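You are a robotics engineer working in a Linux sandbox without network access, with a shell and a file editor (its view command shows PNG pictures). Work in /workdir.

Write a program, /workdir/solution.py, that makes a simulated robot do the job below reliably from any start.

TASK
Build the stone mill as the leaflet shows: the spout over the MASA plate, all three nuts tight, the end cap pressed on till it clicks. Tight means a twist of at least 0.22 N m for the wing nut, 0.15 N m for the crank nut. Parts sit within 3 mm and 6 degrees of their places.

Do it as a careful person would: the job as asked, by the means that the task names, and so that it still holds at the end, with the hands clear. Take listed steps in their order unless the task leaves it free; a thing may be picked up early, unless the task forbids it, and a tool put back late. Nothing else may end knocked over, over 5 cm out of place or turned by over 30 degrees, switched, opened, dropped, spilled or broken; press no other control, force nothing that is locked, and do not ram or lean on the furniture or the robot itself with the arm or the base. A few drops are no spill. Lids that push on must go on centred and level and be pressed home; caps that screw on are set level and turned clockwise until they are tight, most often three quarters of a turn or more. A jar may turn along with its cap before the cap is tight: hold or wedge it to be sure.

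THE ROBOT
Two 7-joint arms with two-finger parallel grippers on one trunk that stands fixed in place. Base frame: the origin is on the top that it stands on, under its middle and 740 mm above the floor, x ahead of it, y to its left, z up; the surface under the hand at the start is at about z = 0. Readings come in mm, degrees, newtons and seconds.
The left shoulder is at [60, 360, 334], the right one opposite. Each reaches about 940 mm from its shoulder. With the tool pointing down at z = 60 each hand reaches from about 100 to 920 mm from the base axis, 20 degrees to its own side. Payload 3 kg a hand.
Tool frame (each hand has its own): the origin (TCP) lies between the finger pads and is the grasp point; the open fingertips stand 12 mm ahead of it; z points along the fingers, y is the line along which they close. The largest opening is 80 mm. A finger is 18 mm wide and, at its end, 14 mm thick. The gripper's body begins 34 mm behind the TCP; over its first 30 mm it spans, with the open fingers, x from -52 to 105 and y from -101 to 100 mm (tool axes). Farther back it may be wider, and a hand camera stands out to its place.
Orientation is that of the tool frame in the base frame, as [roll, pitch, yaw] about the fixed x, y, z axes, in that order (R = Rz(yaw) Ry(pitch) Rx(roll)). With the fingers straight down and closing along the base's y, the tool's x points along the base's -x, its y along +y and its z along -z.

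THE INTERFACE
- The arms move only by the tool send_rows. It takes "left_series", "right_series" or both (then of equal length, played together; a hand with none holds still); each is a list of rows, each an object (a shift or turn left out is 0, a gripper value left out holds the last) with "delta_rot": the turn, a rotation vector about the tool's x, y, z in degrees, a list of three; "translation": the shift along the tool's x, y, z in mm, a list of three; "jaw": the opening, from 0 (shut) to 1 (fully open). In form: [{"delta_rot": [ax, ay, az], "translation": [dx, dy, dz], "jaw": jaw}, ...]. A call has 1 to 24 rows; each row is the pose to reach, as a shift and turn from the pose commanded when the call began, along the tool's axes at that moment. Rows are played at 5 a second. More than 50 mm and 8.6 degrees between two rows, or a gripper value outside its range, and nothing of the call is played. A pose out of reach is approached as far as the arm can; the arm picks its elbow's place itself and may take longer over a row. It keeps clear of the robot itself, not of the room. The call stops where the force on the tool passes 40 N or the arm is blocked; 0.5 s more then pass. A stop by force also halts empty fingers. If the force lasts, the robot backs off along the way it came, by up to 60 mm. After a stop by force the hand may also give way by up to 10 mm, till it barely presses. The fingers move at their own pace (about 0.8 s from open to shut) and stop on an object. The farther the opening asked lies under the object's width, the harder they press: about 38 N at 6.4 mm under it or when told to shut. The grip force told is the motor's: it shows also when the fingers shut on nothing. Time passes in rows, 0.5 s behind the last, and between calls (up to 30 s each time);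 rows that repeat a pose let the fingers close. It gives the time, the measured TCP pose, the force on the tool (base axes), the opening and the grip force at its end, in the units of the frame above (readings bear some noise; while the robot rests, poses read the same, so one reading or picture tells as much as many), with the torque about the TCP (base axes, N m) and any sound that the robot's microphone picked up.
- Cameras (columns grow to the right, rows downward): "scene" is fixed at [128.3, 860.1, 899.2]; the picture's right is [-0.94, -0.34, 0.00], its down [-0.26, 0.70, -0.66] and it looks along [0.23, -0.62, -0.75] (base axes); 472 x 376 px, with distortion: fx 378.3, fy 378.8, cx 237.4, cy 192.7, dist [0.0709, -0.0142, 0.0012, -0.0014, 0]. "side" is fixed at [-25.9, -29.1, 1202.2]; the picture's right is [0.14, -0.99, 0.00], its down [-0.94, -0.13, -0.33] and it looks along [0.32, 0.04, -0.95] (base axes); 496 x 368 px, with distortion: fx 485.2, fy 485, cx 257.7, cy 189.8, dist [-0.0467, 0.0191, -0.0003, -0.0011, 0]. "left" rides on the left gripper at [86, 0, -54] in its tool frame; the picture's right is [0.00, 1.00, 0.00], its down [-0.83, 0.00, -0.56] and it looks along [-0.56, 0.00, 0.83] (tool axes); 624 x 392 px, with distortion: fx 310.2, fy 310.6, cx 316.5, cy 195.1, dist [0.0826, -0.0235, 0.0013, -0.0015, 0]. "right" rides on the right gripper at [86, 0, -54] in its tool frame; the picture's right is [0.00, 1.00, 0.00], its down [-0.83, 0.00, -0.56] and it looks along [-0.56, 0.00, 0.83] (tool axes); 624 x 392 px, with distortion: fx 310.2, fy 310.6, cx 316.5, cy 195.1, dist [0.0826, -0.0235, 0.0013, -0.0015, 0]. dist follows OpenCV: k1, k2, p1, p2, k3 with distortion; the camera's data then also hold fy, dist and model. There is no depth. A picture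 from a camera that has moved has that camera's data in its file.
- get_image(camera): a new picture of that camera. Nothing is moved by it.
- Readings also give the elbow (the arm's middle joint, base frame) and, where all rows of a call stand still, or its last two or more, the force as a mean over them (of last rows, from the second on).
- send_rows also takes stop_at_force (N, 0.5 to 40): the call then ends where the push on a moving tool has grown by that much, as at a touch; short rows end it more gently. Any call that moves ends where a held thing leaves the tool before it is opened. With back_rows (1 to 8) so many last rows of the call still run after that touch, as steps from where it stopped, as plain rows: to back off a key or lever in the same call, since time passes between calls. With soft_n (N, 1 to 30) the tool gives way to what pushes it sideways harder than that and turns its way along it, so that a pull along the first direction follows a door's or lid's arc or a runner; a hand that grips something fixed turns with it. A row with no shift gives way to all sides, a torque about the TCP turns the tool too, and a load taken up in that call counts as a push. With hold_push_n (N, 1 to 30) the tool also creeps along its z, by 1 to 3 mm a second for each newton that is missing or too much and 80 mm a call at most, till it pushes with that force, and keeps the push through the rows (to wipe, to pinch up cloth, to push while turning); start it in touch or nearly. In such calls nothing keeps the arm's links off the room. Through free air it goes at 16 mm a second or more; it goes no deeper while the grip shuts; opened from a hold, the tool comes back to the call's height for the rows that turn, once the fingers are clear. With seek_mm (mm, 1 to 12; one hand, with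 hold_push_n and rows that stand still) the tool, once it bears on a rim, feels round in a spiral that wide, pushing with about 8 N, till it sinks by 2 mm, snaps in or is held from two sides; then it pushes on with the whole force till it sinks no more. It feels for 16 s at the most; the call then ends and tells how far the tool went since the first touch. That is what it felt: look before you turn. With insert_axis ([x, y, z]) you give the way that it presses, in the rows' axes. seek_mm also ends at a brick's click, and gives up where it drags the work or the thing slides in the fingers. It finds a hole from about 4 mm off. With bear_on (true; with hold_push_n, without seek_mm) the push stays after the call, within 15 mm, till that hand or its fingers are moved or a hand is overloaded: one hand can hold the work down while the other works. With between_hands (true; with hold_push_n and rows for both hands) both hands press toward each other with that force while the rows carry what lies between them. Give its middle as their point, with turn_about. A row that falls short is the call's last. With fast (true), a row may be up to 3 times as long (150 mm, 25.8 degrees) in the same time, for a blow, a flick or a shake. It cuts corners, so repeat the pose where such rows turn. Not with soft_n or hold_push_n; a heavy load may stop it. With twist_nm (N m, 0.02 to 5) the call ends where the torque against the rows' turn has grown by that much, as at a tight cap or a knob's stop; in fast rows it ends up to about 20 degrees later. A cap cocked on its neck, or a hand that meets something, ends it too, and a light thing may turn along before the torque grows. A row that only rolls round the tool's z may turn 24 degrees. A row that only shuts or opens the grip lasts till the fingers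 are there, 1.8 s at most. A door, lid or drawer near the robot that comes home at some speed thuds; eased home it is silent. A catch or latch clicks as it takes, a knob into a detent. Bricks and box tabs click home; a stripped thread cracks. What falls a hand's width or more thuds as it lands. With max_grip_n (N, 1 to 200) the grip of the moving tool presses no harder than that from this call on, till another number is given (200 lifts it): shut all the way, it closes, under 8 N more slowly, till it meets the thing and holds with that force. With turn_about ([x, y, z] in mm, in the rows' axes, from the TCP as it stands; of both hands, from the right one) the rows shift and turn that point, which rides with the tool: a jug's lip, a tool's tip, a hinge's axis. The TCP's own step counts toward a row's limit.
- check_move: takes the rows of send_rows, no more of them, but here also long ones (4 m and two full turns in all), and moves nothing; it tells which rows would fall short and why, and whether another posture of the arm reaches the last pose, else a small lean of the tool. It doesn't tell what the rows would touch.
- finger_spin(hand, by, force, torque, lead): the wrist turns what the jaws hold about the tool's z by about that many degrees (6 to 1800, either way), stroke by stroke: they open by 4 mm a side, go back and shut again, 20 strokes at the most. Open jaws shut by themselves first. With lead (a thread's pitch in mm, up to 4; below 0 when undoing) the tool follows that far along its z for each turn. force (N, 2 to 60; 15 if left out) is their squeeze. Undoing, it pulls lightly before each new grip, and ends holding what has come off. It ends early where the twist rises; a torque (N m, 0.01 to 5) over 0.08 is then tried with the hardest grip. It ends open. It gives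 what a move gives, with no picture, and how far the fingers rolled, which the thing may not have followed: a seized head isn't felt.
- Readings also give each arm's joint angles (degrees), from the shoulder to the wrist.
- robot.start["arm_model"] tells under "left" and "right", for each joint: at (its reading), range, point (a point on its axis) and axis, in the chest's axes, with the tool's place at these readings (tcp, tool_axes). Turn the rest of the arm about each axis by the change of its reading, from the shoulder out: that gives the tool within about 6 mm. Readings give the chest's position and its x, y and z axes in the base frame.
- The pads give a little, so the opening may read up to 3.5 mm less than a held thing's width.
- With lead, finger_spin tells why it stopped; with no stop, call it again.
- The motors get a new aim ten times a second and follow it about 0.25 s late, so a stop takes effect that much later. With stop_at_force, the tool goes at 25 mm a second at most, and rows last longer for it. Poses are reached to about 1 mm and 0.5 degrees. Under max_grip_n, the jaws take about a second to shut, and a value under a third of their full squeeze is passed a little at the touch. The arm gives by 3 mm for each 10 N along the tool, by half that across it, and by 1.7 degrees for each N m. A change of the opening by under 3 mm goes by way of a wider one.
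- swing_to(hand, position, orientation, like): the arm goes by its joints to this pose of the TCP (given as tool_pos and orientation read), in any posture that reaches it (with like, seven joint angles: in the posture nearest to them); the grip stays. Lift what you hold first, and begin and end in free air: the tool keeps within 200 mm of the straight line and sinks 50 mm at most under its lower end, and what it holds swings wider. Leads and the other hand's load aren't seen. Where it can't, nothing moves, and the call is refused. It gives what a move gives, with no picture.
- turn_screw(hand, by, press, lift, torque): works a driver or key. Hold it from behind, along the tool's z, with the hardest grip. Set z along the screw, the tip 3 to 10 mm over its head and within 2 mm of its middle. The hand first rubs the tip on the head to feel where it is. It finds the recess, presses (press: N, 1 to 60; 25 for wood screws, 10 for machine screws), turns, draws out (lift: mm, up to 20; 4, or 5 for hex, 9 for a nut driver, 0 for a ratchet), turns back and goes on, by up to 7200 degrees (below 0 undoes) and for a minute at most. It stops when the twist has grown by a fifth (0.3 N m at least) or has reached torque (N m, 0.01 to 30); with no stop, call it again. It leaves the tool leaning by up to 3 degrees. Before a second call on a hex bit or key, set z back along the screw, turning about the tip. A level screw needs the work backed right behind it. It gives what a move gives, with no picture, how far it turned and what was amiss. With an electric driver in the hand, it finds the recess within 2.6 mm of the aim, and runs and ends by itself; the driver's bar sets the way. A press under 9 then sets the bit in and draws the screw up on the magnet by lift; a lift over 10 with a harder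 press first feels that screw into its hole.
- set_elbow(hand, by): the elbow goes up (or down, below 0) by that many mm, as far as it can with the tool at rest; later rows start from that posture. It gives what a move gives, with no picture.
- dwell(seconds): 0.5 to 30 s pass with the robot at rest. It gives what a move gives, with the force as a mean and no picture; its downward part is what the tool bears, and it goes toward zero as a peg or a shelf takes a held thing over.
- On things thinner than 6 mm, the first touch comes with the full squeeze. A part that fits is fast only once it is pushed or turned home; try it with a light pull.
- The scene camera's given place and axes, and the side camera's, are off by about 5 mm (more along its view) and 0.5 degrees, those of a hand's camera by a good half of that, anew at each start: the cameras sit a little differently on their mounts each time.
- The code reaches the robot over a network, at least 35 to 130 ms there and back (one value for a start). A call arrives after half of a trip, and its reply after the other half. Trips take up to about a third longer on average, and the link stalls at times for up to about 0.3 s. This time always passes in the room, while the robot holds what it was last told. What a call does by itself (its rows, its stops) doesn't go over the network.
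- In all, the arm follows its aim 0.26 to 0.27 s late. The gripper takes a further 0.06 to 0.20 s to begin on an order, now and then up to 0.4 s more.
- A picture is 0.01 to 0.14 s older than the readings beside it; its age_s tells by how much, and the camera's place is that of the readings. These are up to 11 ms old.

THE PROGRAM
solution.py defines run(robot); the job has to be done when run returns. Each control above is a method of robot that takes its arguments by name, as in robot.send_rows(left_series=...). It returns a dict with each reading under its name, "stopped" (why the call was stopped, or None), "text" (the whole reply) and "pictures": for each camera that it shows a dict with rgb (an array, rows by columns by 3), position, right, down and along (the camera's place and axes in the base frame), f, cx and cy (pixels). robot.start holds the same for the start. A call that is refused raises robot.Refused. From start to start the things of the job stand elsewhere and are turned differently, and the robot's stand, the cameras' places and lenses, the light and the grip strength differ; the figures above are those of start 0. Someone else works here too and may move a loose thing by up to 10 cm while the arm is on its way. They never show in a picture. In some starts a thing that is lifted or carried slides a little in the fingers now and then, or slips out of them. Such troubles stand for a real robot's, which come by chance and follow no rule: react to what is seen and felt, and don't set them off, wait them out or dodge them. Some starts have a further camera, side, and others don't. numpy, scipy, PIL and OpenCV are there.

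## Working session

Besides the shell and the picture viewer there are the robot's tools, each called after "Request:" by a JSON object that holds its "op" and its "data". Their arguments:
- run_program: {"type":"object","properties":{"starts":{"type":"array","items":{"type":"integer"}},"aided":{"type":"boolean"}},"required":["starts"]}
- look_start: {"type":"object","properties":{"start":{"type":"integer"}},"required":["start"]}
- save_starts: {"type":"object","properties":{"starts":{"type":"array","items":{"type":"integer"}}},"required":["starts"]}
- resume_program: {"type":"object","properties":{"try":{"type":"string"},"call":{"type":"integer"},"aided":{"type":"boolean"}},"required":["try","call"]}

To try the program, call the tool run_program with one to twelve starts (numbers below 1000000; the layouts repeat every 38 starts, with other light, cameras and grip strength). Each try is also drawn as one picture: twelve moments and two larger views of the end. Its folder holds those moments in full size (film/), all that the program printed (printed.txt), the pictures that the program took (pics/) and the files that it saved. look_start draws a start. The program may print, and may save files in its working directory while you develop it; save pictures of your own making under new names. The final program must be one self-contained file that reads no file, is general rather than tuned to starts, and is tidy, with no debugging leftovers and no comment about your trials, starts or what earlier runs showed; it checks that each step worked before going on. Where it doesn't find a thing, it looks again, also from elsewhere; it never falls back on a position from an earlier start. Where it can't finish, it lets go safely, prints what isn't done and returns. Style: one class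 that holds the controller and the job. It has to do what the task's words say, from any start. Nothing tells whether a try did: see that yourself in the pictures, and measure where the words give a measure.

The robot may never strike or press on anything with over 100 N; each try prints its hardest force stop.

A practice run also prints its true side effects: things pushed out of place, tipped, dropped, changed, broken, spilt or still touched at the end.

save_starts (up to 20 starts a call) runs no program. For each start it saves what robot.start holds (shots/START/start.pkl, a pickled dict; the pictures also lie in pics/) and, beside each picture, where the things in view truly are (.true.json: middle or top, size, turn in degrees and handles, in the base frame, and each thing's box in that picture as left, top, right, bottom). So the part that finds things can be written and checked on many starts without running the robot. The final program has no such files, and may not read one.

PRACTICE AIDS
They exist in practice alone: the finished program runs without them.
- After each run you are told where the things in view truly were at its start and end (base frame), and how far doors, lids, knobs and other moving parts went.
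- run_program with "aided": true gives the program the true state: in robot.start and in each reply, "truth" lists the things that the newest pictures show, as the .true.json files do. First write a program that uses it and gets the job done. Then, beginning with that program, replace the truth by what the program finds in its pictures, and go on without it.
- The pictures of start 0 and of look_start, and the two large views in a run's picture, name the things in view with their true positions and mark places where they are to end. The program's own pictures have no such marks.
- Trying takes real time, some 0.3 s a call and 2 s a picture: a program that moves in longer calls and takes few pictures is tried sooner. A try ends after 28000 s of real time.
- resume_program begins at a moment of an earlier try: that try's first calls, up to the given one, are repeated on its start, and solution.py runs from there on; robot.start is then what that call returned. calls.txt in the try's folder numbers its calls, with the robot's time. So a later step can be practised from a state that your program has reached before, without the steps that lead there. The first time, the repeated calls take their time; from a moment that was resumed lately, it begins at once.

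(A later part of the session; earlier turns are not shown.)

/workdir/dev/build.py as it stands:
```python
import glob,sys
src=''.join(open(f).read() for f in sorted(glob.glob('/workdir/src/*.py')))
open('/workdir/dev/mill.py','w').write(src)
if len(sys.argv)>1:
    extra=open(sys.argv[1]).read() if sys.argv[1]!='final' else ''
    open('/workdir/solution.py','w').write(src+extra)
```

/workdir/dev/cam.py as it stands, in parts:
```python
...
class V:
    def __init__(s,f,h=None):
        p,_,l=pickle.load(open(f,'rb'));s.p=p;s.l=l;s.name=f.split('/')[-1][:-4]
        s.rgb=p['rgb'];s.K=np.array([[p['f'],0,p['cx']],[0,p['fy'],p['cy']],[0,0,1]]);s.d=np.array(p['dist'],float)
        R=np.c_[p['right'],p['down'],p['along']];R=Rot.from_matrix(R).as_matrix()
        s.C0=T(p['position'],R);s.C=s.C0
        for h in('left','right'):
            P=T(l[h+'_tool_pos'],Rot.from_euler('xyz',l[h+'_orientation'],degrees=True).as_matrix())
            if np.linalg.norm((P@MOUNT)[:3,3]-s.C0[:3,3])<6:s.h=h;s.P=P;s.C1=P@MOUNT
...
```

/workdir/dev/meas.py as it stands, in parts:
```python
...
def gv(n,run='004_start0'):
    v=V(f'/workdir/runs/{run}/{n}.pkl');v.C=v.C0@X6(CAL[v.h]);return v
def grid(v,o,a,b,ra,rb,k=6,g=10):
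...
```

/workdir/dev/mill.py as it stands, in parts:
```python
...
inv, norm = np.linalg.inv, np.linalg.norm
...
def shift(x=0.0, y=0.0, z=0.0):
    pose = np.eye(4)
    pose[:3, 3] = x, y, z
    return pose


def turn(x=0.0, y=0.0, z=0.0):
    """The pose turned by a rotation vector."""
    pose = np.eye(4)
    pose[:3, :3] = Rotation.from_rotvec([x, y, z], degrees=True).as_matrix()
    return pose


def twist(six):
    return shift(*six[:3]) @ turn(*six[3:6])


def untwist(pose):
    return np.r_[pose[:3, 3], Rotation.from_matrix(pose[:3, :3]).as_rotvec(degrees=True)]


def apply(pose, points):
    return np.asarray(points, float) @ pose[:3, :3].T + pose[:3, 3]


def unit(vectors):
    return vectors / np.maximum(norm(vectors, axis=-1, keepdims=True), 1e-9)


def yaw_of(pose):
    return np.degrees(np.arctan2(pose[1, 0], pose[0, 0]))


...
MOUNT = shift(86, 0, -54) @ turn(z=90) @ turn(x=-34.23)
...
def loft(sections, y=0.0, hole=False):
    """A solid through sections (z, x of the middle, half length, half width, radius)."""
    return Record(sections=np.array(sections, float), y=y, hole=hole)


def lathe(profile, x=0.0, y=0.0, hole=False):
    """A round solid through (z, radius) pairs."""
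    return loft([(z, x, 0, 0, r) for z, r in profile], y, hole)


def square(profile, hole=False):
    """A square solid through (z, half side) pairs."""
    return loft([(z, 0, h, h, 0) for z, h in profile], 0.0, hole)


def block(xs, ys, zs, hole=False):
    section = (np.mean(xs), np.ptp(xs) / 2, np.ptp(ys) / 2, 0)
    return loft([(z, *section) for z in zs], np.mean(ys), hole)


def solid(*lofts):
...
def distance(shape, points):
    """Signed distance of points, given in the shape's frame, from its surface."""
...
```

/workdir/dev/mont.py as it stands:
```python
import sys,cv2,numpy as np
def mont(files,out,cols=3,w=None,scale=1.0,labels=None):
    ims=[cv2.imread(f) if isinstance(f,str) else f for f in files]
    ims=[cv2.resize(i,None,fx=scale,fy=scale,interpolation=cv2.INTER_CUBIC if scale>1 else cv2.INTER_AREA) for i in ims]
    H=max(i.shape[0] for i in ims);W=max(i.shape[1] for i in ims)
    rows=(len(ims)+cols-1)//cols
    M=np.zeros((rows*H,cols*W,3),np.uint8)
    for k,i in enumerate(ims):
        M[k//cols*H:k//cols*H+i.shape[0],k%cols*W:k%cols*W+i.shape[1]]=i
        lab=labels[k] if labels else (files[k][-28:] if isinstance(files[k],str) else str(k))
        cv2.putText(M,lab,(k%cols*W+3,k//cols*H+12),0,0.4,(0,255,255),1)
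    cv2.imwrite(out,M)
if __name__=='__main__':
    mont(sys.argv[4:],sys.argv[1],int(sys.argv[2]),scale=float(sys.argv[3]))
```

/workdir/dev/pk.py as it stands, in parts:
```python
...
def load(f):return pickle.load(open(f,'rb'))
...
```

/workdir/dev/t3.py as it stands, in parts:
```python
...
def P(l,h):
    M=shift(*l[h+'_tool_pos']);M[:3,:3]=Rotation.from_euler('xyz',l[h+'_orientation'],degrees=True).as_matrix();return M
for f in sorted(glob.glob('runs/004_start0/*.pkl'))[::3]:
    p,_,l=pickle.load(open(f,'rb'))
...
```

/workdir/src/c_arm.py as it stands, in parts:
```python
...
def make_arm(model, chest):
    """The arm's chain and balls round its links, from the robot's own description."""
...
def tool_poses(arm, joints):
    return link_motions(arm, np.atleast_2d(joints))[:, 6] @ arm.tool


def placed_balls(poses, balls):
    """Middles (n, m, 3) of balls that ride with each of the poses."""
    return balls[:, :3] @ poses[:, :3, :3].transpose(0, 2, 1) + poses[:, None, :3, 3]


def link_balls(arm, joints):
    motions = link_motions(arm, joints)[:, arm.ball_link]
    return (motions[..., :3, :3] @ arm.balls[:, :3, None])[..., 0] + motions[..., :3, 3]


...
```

```bash
cd /workdir; cat > src/d_vision.py <<'E'


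# ---------------------------------------------------------------- pictures and edges

FINGER = solid(loft([(-36, 20, 9, 12, 0), (-24, 18, 9, 11.5, 0), (-6, 7.5, 8.5, 10, 0), (12, 7, 8, 9.5, 0)]))
OPPONENT = np.array([[0.3, 0.5, 0.2], [0.9, -0.9, 0.0], [0.4, 0.4, -0.8]], np.float32)


def make_view(picture, opening):
    """A picture with its lens, and the camera's pose as it is told."""
    told = shift(*picture["position"])
    told[:3, :3] = Rotation.from_matrix(np.c_[picture["right"], picture["down"], picture["along"]]).as_matrix()
    rgb = np.ascontiguousarray(picture["rgb"][..., :3])
    return Record(rgb=rgb, told=told, camera=told, tool=told @ inv(MOUNT), opening=opening,
                  tones=cv2.GaussianBlur(rgb.astype(np.float32) @ OPPONENT.T, (0, 0), 0.6),
                  focal=np.array([picture["f"], picture.get("fy", picture["f"])], float),
                  centre=np.array([picture["cx"], picture["cy"]], float),
                  lens=np.array(picture.get("dist", np.zeros(5)), float))


def project(view, points):
    """Pixels of points given in the camera's frame."""
    flat = np.clip(points[..., :2] / np.maximum(points[..., 2:], 1), -1.6, 1.6)
    x, y = flat[..., 0], flat[..., 1]
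    k1, k2, p1, p2, k3 = view.lens
    r = np.minimum(x * x + y * y, 2)
    gain = 1 + r * (k1 + r * (k2 + r * k3))
    bent = np.stack([x * gain + 2 * p1 * x * y + p2 * (r + 2 * x * x),
                     y * gain + 2 * p2 * x * y + p1 * (r + 2 * y * y)], -1)
    return bent * view.focal + view.centre


def pixels_of(view, points):
    return project(view, apply(inv(view.camera), points))


def rays_of(view, pixels):
    matrix = np.array([[view.focal[0], 0, view.centre[0]], [0, view.focal[1], view.centre[1]], [0, 0, 1]])
    flat = cv2.undistortPoints(np.asarray(pixels, float).reshape(-1, 1, 2), matrix, view.lens)[:, 0]
    return np.c_[flat, np.ones(len(flat))] @ view.camera[:3, :3].T


def on_level(view, pixels, height):
    """Where the pixels' rays meet the level plane at this height."""
    rays, eye = rays_of(view, pixels), view.camera[:3, 3]
    return eye + rays * ((height - eye[2]) / np.minimum(rays[:, 2:], -1e-3))


def in_picture(view, pixels, border=3):
    size = np.array(view.rgb.shape[1::-1])
    return ((pixels > border) & (pixels < size - 1 - border)).all(-1)


def sample(image, pixels):
    """The image's values at pixels (n, m, 2)."""
    maps = pixels.astype(np.float32)
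    return cv2.remap(image, maps[..., 0], maps[..., 1], cv2.INTER_LINEAR, borderMode=cv2.BORDER_REPLICATE)


def finger_bodies(tool, opening):
    return [(FINGER, tool @ turn(z=angle) @ shift(opening / 2)) for angle in (90, -90)]


def outline(piece, section, spacing):
    """Points round one section of a loft, with their tangents."""
    z, x, hx, hy, r = section
    if hx == hy == 0:
        angle = np.linspace(0, 2 * np.pi, max(12, int(2 * np.pi * r / spacing)), endpoint=False) + 0.05
        c, s = np.cos(angle), np.sin(angle)
        return np.c_[x + r * c, piece.y + r * s, 0 * c + z], np.c_[-s, c, 0 * c]
    sides = [line((x - hx, piece.y + k * (hy + r), z), (x + hx, piece.y + k * (hy + r), z), spacing) for k in (-1, 1)]
    sides += [line((x + k * (hx + r), piece.y - hy, z), (x + k * (hx + r), piece.y + hy, z), spacing) for k in (-1, 1)]
    return tuple(np.vstack(part) for part in zip(*sides))


def line(start, end, spacing):
    start, end = np.array(start, float), np.array(end, float)
    count = max(1, int(round(norm(end - start) / spacing)))
    shares = (np.arange(count)[:, None] + 0.5) / count
    return start + shares * (end - start), np.tile(unit(end - start), (count, 1))


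def creases(shape):
    """The shape's sharp edges: points, tangents, the normals of both faces and the inner angle."""
    if shape.edges is None:
        pieces = []
        for piece in shape.lofts:
            spacing = np.clip(piece.sections[:, 2:].max() / 8, 1.2, 5)
            pieces += [outline(piece, section, spacing) for section in piece.sections]
            if not piece.sections[:, 4].any():
                for a, b in product((-1, 1), repeat=2):
                    corners = [(x + a * hx, piece.y + b * hy, z) for z, x, hx, hy, _ in piece.sections]
                    pieces += [line(p, q, spacing) for p, q in zip(corners, corners[1:])]
        points, tangents = (np.vstack(part) for part in zip(*pieces))
        across = unit(np.cross(tangents, (0.31, 0.57, 0.76)))
        basis = np.stack([across, np.cross(tangents, across)], 1)

        def direction(angle):
            return np.stack([np.cos(angle), np.sin(angle)], -1) @ basis

        angles = np.arange(60) * np.pi / 30
        inside = distance(shape, points[:, None] + 0.25 * direction(angles[None])) < 0
        begins = inside & ~np.roll(inside, 1, 1)
        first, span = angles[begins.argmax(1)] - np.pi / 60, inside.mean(1) * 2 * np.pi
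        normals = direction(np.c_[first - np.pi / 2, first + span + np.pi / 2])
        keep = (begins.sum(1) == 1) & (np.abs(span - np.pi) > 0.15)
        shape.edges = points[keep], tangents[keep], normals[keep], np.degrees(span[keep])
    return shape.edges


def contours(shape, eye):
    """Points, tangents and normals where the round sides turn away from the eye."""
    found = [np.zeros((3, 0, 3))]
    for piece in shape.lofts:
        if piece.hole or piece.sections[:, 2:4].any():
            continue
        for (z0, x, _, _, r0), (z1, _, _, _, r1) in zip(piece.sections, piece.sections[1:]):
            z, r = line((z0, r0, 0), (z1, r1, 0), np.clip((z1 - z0) / 14, 1.2, 4))[0].T[:2]
            slope, dx, dy = (r1 - r0) / (z1 - z0), eye[0] - x, eye[1] - piece.y
            cosine = (r0 + slope * (eye[2] - z0)) / max(np.hypot(dx, dy), 1e-6)
            for side in (-1, 1) * bool(abs(cosine) < 1):
                angle = np.arctan2(dy, dx) + side * np.arccos(cosine)
                c, s, ones = np.cos(angle), np.sin(angle), np.ones((len(z), 1))
                found.append(np.array([np.c_[x + r * c, piece.y + r * s, z], ones * unit(np.array([slope * c, slope * s, 1])),
                                       ones * unit(np.array([c, s, -slope]))]))
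    points, tangents, normals = np.concatenate(found, 1)
    keep = distance(shape, points + 0.2 * normals) > 0.05
    keep &= distance(shape, points - 0.2 * normals) < 0
    return points[keep], tangents[keep], normals[keep]


def unhidden(points, eye, bodies):
    """Which points the eye sees past the bodies."""
    rays, ranges = unit(eye - points), norm(eye - points, axis=1)
    clear = np.ones(len(points), bool)
    for shape, pose in bodies:
        origin, ray = (points - pose[:3, 3]) @ pose[:3, :3], rays @ pose[:3, :3]
        ends = (np.array([shape.low, shape.high])[:, None] - origin) / np.where(np.abs(ray) < 1e-9, 1e-9, ray)
        gone, last = np.maximum(ends.min(0).max(1), 0.6), np.minimum(ends.max(0).min(1), ranges)
        for _ in range(40):
            going = np.flatnonzero(clear & (gone < last))
            if not len(going):
                break
            gap = distance(shape, origin[going] + gone[going, None] * ray[going])
            clear[going[gap < 0]] = False
            gone[going] += np.maximum(gap, 1.2)
    return clear


def seen_edges(view, shape, seen_as, others=()):
    """Points, tangents and weights of the edges that show of a shape at this pose in the camera's frame."""
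    eye = inv(seen_as)[:3, 3]
    points, tangents, normals, inner = creases(shape)
    facing = (normals * unit(eye - points)[:, None]).sum(-1) > 0.03
    sharpness = np.clip((np.abs(inner - 180) - 25) / 65, 0, 1)
    weights = np.where(inner < 180, np.where(facing.all(1), 0.7 * sharpness, facing.any(1)),
                       0.3 * sharpness * facing.all(1))
    weights = weights * np.where(points[:, 2] < shape.low[2] + 0.1, 0.5, 1)
    more_points, more_tangents, more_normals = contours(shape, eye)
    outward = np.vstack([unit(normals.sum(1)), more_normals])
    points, tangents = np.vstack([points, more_points]), np.vstack([tangents, more_tangents])
    weights = np.r_[weights, np.ones(len(more_points))]
    weights *= np.minimum(1.3 * norm(np.cross(tangents, unit(eye - points)), axis=1), 1)
    keep = (weights > 0.1) & in_picture(view, project(view, apply(seen_as, points)))
    back = inv(view.camera @ seen_as)
    bodies = [(shape, np.eye(4))] + [(other, back @ pose) for other, pose in others]
    keep[keep] = unhidden(points[keep] + 0.3 * outward[keep], eye, bodies)
    return points[keep], tangents[keep], weights[keep]


def edge_pixels(view, points, tangents, seen_as):
    """Pixels of edge points and the unit normals of the edges in the picture."""
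    pixels = project(view, apply(seen_as, points))
    along = unit(project(view, apply(seen_as, points + 0.1 * tangents)) - pixels)
    return pixels, along[..., ::-1] * (1, -1)


def edge_profiles(view, pixels, normals, reach):
    """Offsets along the normals, and how strong an edge of that direction lies at each."""
    offsets = np.arange(-reach - 1, reach + 1.01, 0.5)
    spots = pixels[:, None] + offsets[:, None] * normals[:, None]
    before, middle, after = (sample(view.tones, spots + k * normals[:, None, ::-1] * (1, -1)) for k in (-1, 0, 1))
    tones = (before + middle + after) / 3
    level = ndimage.uniform_filter1d(tones[..., 0], 9, axis=1)[:, 1:-1] + 25
    across = norm(tones[:, 2:] - tones[:, :-2], axis=2)
    return offsets[1:-1], np.maximum(across - 0.25 * norm(after - before, axis=2)[:, 1:-1], 0) / level


def nearest_edges(view, pixels, normals, reach):
    """For each pixel the offset of the likeliest edge within reach, and its strength from 0 to 1."""
    offsets, strength = edge_profiles(view, pixels, normals, reach)
    left, middle, right = strength[:, :-2], strength[:, 1:-1], strength[:, 2:]
    merit = middle ** 2 / (middle ** 2 + 0.04 ** 2) * (middle >= left) * (middle > right)
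    best = (merit * (middle + 0.1) ** 0.3 * np.exp(-(offsets[1:-1] / (0.8 * reach)) ** 2)).argmax(1)
    a, b, c, merit = (values[np.arange(len(best)), best] for values in (left, middle, right, merit))
    return offsets[1:-1][best] + 0.25 * np.clip((c - a) / np.maximum(2 * b - a - c, 1e-6), -1, 1), merit


def fit_edges(sights, seen_as, spread, reaches=(6, 4, 2.5, 1.5)):
    """Finds the values that lay edges best onto pictures.

    sights holds (view, edge points, tangents, weights); seen_as(values) gives each sight's pose in its
    camera's frame. The values start at zero and are expected within spread. Returns them with the
    share of each sight's edges that is borne out.
    """
    spread = np.array(spread, float)
    values = np.zeros(len(spread))
    used = [k for k, sight in enumerate(sights) if len(sight[1])]

    def match(reach):
        poses = seen_as(values)
        for k in used:
            view, points, tangents, weights = sights[k]
            pixels, normals = edge_pixels(view, points, tangents, poses[k])
            offsets, merit = nearest_edges(view, pixels, normals, reach)
            yield k, pixels + offsets[:, None] * normals, normals, weights * merit, offsets

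    for reach in np.repeat(reaches, 2) if used else ():
        matches = list(match(reach))

        def misses(trial):
            poses = seen_as(trial)
            return np.concatenate([((project(sights[k][0], apply(poses[k], sights[k][1])) - found) * normals).sum(1)
                                   for k, found, normals, _, _ in matches])

        trust = np.concatenate([m[3] for m in matches])
        miss = misses(values)
        slopes = np.array([misses(values + 0.01 * step) - miss for step in np.eye(len(values))]).T / 0.01
        change = np.zeros(len(values))
        for _ in range(5):
            weight = 0.25 * trust / (1 + ((miss + slopes @ change) / (0.3 * reach)) ** 2) ** 2
            change = -np.linalg.solve(slopes.T @ (weight[:, None] * slopes) + np.diag(spread ** -2.0),
                                      slopes.T @ (weight * miss) + values / spread ** 2)
        values = values + change
    support = np.zeros(len(sights))
    for k, _, _, trust, offsets in match(2):
        support[k] = (trust * np.exp(-(offsets / 0.9) ** 2)).sum() / (sights[k][3].sum() + 1)
    return values, support
E
cat > src/b_parts.py <<'E'


# ---------------------------------------------------------------- the parts

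def bore(profile, make=lathe, through=True):
    """A hole that opens upward and, if through, downward too."""
    (low, first), (high, last) = profile[0], profile[-1]
    return make([(low - 20, first)] * through + list(profile) + [(high + 20, last)], hole=True)


def post(y):
    return [lathe([(18, 16), (24, 11)], y=y), lathe([(18, 8.7), (135, 8.7)], y=y),
            lathe([(135, 10.7), (140, 10.7)], y=y), lathe([(140, 4), (166, 4)], y=y)]


def wing(side):
    return loft([(2, side * 8, 2, 1.8, 0), (14, side * 12, 5.5, 1.8, 0), (21, side * 15.5, 2.5, 1.8, 0)])


POST_Y = 112
BASE = solid(block((-85, 85), (-135, 135), (0, 18)), square([(18, 16), (31, 16)]), square([(31, 14.8), (34, 14.8)]),
             *post(POST_Y), *post(-POST_Y), bore([(4, 6.5), (34, 6.8)], through=False),
             *[lathe([(18, 5.5), (19, 5.3)], x, y) for x, y in product((-68, 68), (-118, 118))])
TROUGH = solid(lathe([(0, 79), (24, 79)]), block((-108, -70), (-21, 21), (0, 24)),
               bore([(3, 76), (24, 76)], through=False), block((-130, -60), (-18, 18), (3, 24, 44), hole=True),
               bore([(0, 17), (3, 17)], square))
BED = solid(lathe([(0, 54.5), (30, 54.5)]), bore([(0, 17), (30, 17)], square))
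SPINDLE = solid(lathe([(0, 4.5), (2.5, 6), (49, 6)]), square([(49, 6), (122, 6), (124, 5)]), lathe([(124, 6), (162, 6)]),
                square([(162, 4.2), (178, 4.2)]), lathe([(178, 3), (190, 3)]))
RUNNER = solid(lathe([(0, 54), (26, 54), (30, 49)]), lathe([(30, 25.5), (43, 25.5), (44, 24.5)]),
               bore([(10, 21), (44, 21)], through=False), bore([(0, 6.6), (10, 6.6)], square))
WORM = solid(lathe([(0, 11.5), (50, 11.5)]), bore([(0, 6.6), (50, 6.6)], square))
HOPPER = solid(lathe([(0, 30), (12, 30), (54, 58)]), bore([(0, 26), (14, 26), (54, 54)]))
BRIDGE = solid(block((-126, 126), (-13, 13), (0, 12)), lathe([(0, 20.5), (12, 20.5)]), bore([(0, 10), (12, 10)]),
               *[lathe([(z, 4.8) for z in (-20, 0, 12, 32)], x, hole=True) for x in (-POST_Y, POST_Y)])
BUSH = solid(lathe([(0, 9.5), (12, 9.5)]), lathe([(12, 13.7), (22, 13.7)]), bore([(0, 6.5), (22, 6.5)]))
WING_NUT = solid(lathe([(0, 8.5), (12, 7)]), wing(1), wing(-1), bore([(0, 4.2), (12, 4.2)]))
CRANK_ARM = 75
CRANK = solid(lathe([(0, 11.5), (16, 11.5)]), block((-CRANK_ARM, 0), (-8, 8), (0, 8)),
              lathe([(0, 11), (8, 11)], -CRANK_ARM), lathe([(8, 4), (74, 4)], -CRANK_ARM),
              bore([(0, 4.7), (16, 4.7)], square))
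CRANK_NUT = solid(lathe([(0, 9), (4, 9)]), lathe([(4, 12.5), (16, 12.5)]), bore([(0, 3.2), (16, 3.2)]))
GRIP = solid(lathe([(0, 10), (15, 12.5), (35, 13), (55, 10.5)]), bore([(0, 4.8), (55, 4.8)]))
CAP = solid(lathe([(0, 9.5), (14, 9.5), (16, 7.5)]))
E
cat > dev/dv.py <<'E'
import sys;sys.path.insert(0,'/workdir/dev')
from mill import *
import mill,pickle,glob,time
from mont import mont
np.set_printoptions(precision=2,suppress=True,linewidth=170)
CAL={'left':[0.2,-0.55,-3.93,0.07,-0.1,-0.07],'right':[1.32,3.48,-2.28,0,-0.02,0.01]}
def oldview(n,run='004_start0'):
    p,_,l=pickle.load(open(f'/workdir/runs/{run}/{n}.pkl','rb'))
    h=min(('left','right'),key=lambda h:abs(norm(np.array(l[h+'_tool_pos'])-p['position'])-102))
    v=make_view(p,l[h+'_opening']);v.camera=v.told@twist(CAL[h]);v.name=n;v.hand=h;return v
def overlay(v,items,size=420,others=None,pad=14,flip=True,label=None,box=None):
    pts=[];ws=[]
    for shape,pose in items:
        rel=inv(v.camera)@pose
        P,t,w=seen_edges(v,shape,rel,finger_bodies(v.tool,v.opening)+[o for o in items if o[1] is not pose]+(others or []))
        pts.append(project(v,apply(rel,P)));ws.append(w)
    allp=np.vstack(pts);ws=np.concatenate(ws)
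    ref=pts[0] if len(pts[0]) else np.array([[0,0],[623,391]])
    if box is not None:ref=np.array(box)
    lo=ref.min(0)-pad;hi=ref.max(0)+pad;c=(lo+hi)/2;k=size/(hi-lo).max()
    s=-k if flip else k
    M=np.array([[s,0,size/2-s*c[0]],[0,s,size/2-s*c[1]]])
    im=cv2.warpAffine(np.ascontiguousarray(v.rgb[:,:,::-1]),M,(size,size),flags=cv2.INTER_CUBIC)
    for p,w in zip(allp@M[:,:2].T+M[:,2],ws):
        cv2.circle(im,(int(p[0]*16),int(p[1]*16)),12,(0,255,0) if w>.55 else (255,255,0),-1,cv2.LINE_AA,4)
    if label:cv2.putText(im,label,(3,size-6),0,.42,(255,255,255),1)
    return im
def fitpose(vs,shape,pose,spread=(5,5,.3,.05,.05,8),reaches=(6,4,2.5,1.5)):
    for _ in range(2):
        S=[(v,*seen_edges(v,shape,inv(v.camera)@pose,finger_bodies(v.tool,v.opening))) for v in vs]
        P=lambda x:shift(*pose[:3,3]+x[:3])@turn(*x[3:6])@shift(*-pose[:3,3])@pose
        x,sup=fit_edges(S,lambda x:[inv(v.camera)@P(x) for v in vs],spread,reaches)
        pose=P(x);reaches=reaches[-2:]
    return pose,sup
E
python3 dev/build.py; cat > dev/t4.py <<'E'
from dv import *
J=[(BASE,shift(385,80),['base_top','base_56','base_close']),
(TROUGH,shift(276.5,455.3)@turn(z=183),['trough_top','trough_56']),
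(BED,shift(532,442)@turn(z=131),['bed_56']),
(SPINDLE,shift(250,106,6)@turn(z=-77)@turn(y=90)@shift(z=-96),['spin_top','spin_56']),
(RUNNER,shift(470,-247)@turn(z=-100),['run_top','run_56','run_30']),
(HOPPER,shift(259,-252),['hop_top','hop_56']),
(BRIDGE,shift(590,-360)@turn(z=2),['bridge_56']),
(CRANK,shift(272,-91)@turn(z=-34)@shift(37.5),['crank_56','crank_top']),
(CRANK_NUT,shift(150,-97),['cnut_56']),(GRIP,shift(265,251),['grip_56']),(CAP,shift(310,282),['grip_56']),(WING_NUT,shift(179,20)@turn(z=46),['spin_56'])]
ims=[]
for sh,P,ns in J:
    vs=[oldview(n) for n in ns];t=time.time()
    Q,sup=fitpose(vs,sh,P)
    print(ns,untwist(Q)[:3],yaw_of(Q).round(1),sup,round(time.time()-t,2))
    ims+=[overlay(v,[(sh,Q)],400) for v in vs]
mont(ims,'v/a.png',5)
E
python3 dev/t4.py
```

```text
['base_top', 'base_56', 'base_close'] [384.66  80.36   0.66] -0.0 [0.65 0.69 0.72] 1.04
['trough_top', 'trough_56'] [275.08 455.31   0.08] -176.5 [0.4  0.39] 0.23
['bed_56'] [532.75 442.15   0.06] 130.8 [0.44] 0.08
['spin_top', 'spin_56'] [228.02 199.89   6.28] -75.7 [0.5  0.61] 0.19
['run_top', 'run_56', 'run_30'] [ 471.43 -247.39   -0.31] -98.6 [0.63 0.4  0.42] 0.28
['hop_top', 'hop_56'] [ 259.21 -252.03    0.06] -0.0 [0.36 0.34] 0.15
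['bridge_56'] [ 591.6  -360.23    0.02] 2.4 [0.67] 0.11
['crank_56', 'crank_top'] [ 304.17 -112.43    0.  ] -33.9 [0.41 0.55] 0.2
['cnut_56'] [151.11 -96.91   0.02] -0.0 [0.54] 0.05
['grip_56'] [264.91 251.77   0.01] -0.0 [0.34] 0.06
['grip_56'] [309.48 281.79  -0.01] -0.0 [0.58] 0.05
['spin_56'] [179.19  20.66  -0.  ] 45.4 [0.38] 0.09
```

View /workdir/v/a.png

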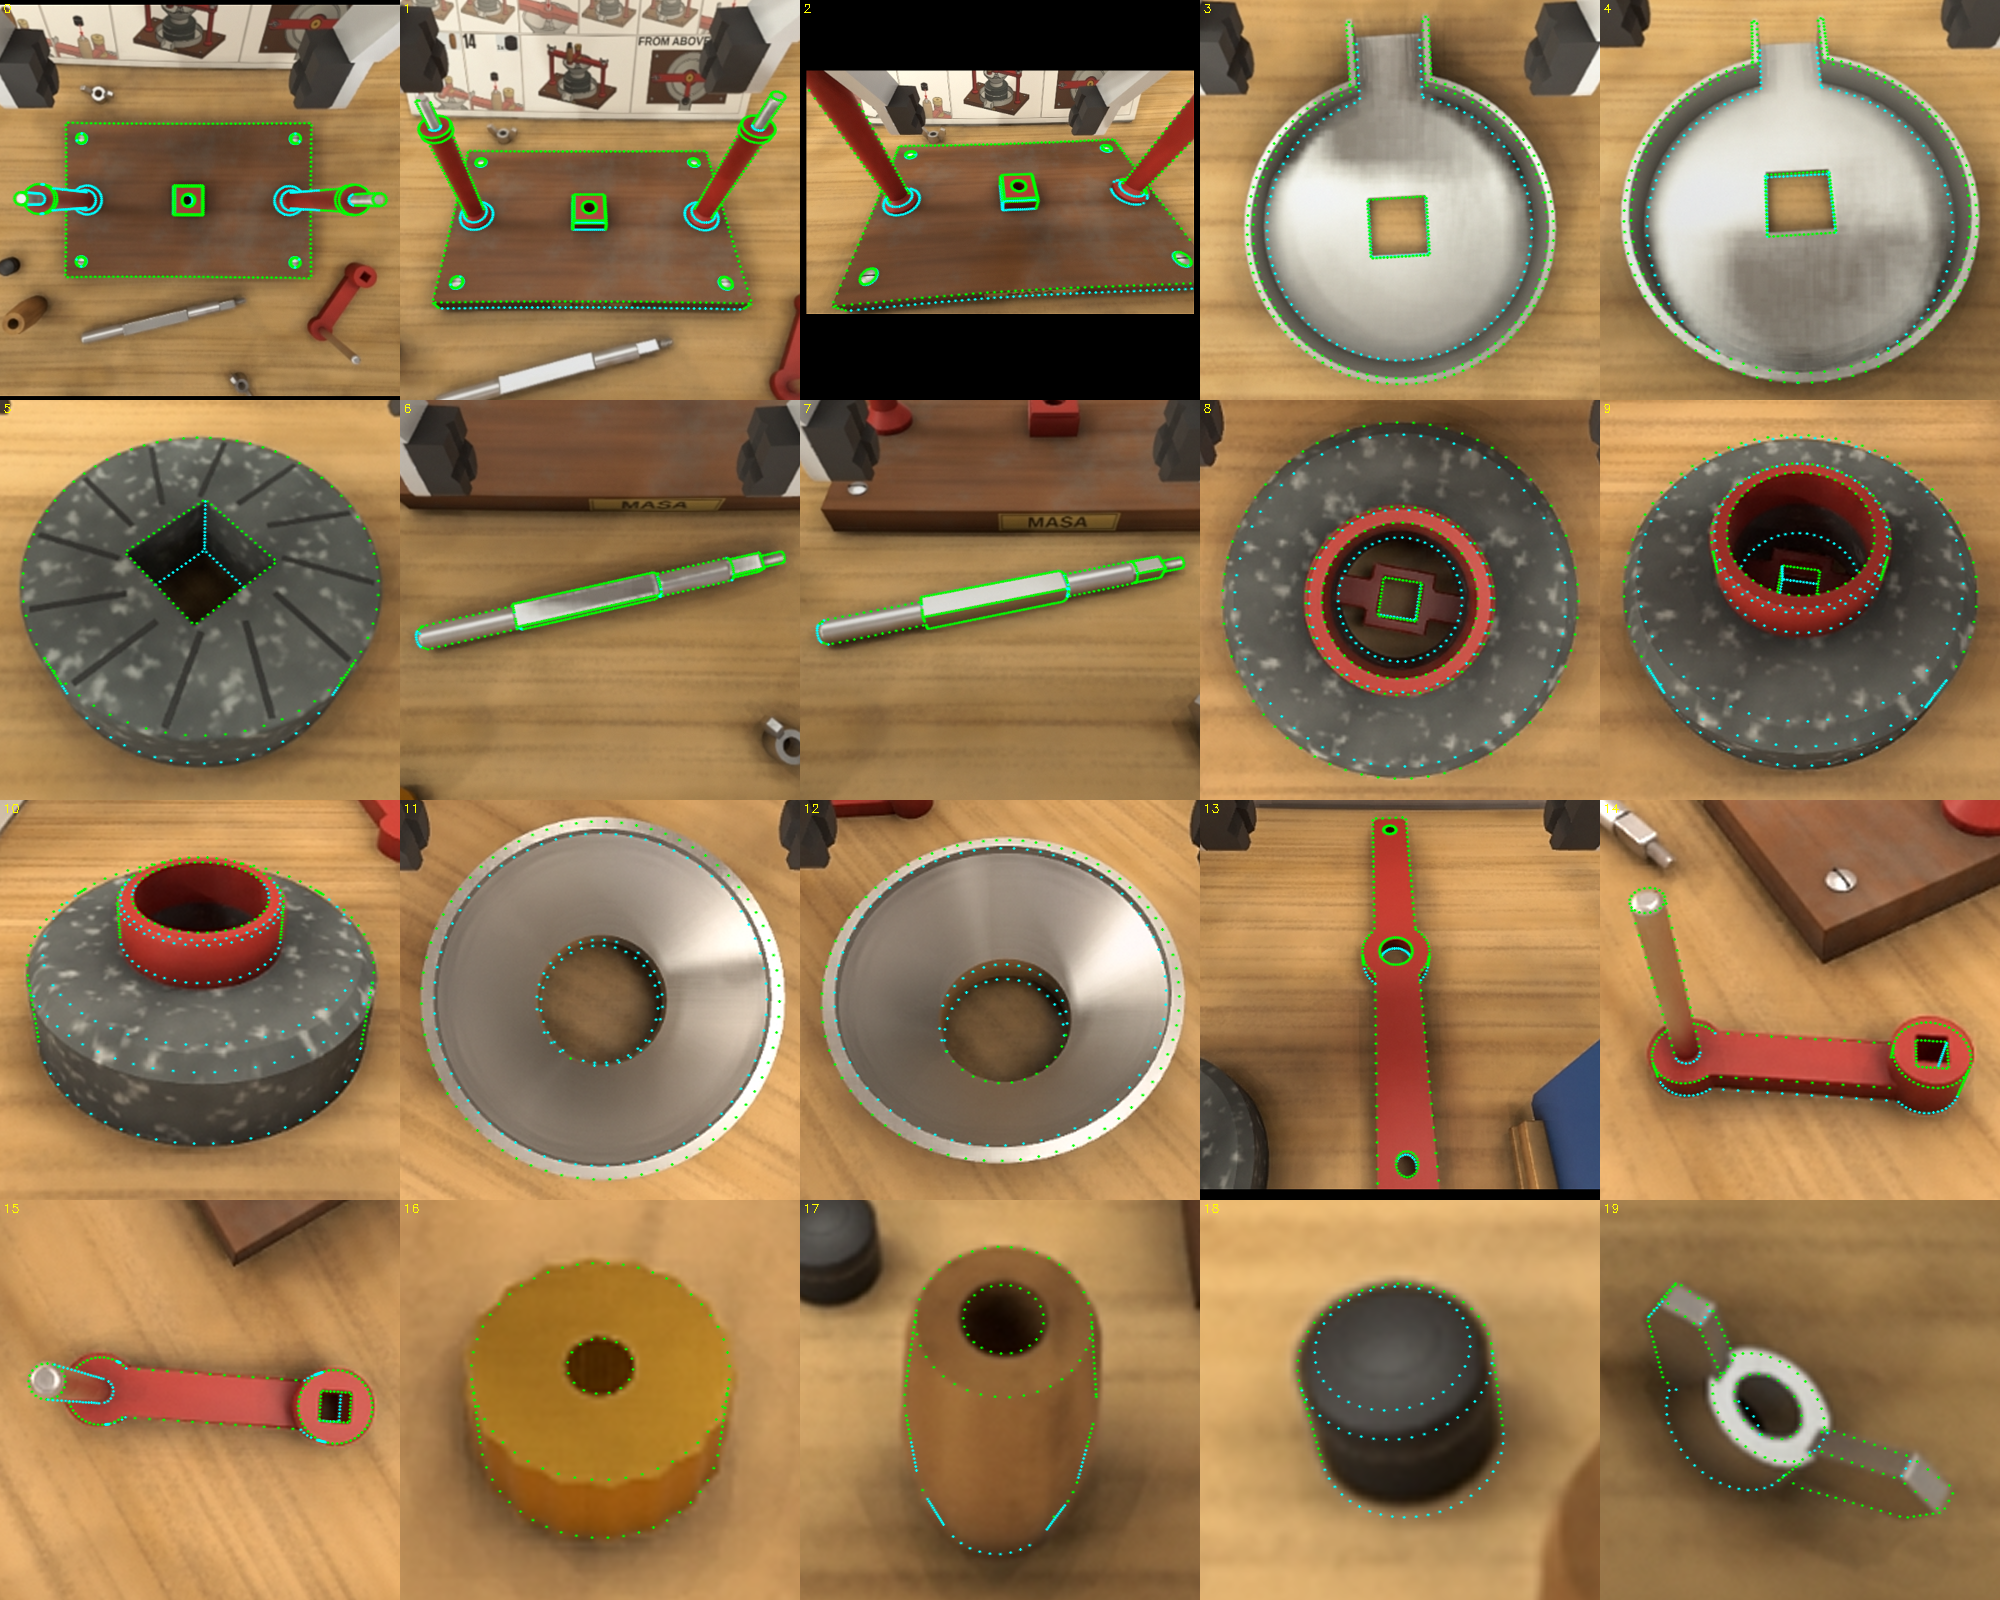

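```bash
cd /workdir; cat > dev/t5.py <<'E'
from dv import *
ims=[]
for s,c in((10,'scene'),(5,'scene'),(7,'side'),(2,'scene'),(3,'side'),(9,'side')):
    st=pickle.load(open(f'shots/{s}/start.pkl','rb'));v=make_view(st['pictures'][c],80)
    im=np.ascontiguousarray(v.rgb[:,:,::-1]);im=cv2.resize(im,None,fx=1.3,fy=1.3)
    def pl(P,col):
        for p in pixels_of(v,P):cv2.circle(im,(int(p[0]*1.3),int(p[1]*1.3)),1,col,-1)
    a=np.arange(0,6.3,.2)
    for z in(0,60):pl(np.c_[20+50*np.cos(a),50*np.sin(a),0*a+z],(0,255,0))
    pl(np.linspace((10,0,100),(-150,0,880),30),(0,255,255))
    for y in(360,-360):
        pl(np.c_[60+90*np.cos(a),y+90*np.sin(a),0*a],(0,255,0))
        for h in('left','right'):
            arm=make_arm(st['arm_model'][h],shift(0,0,334));q=np.array([st[h+'_joint angles']])
            B=np.vstack([np.c_[link_balls(arm,q)[0],arm.balls[:,3]],np.c_[placed_balls(tool_poses(arm,q),HAND_BALLS)[0],HAND_BALLS[:,3]][HAND_BALLS[:,3]>15]])
            for b in B:
                c3=apply(inv(v.camera),b[:3])
                if c3[2]>100:
                    p=project(v,c3)*1.3;cv2.circle(im,(int(p[0]),int(p[1])),int(1.3*b[3]/c3[2]*v.focal[0]),(0,0,255),1)
    ims.append(im)
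mont(ims,'v/a.png',3)
E
python3 dev/t5.py
```

```text
(no output)
```

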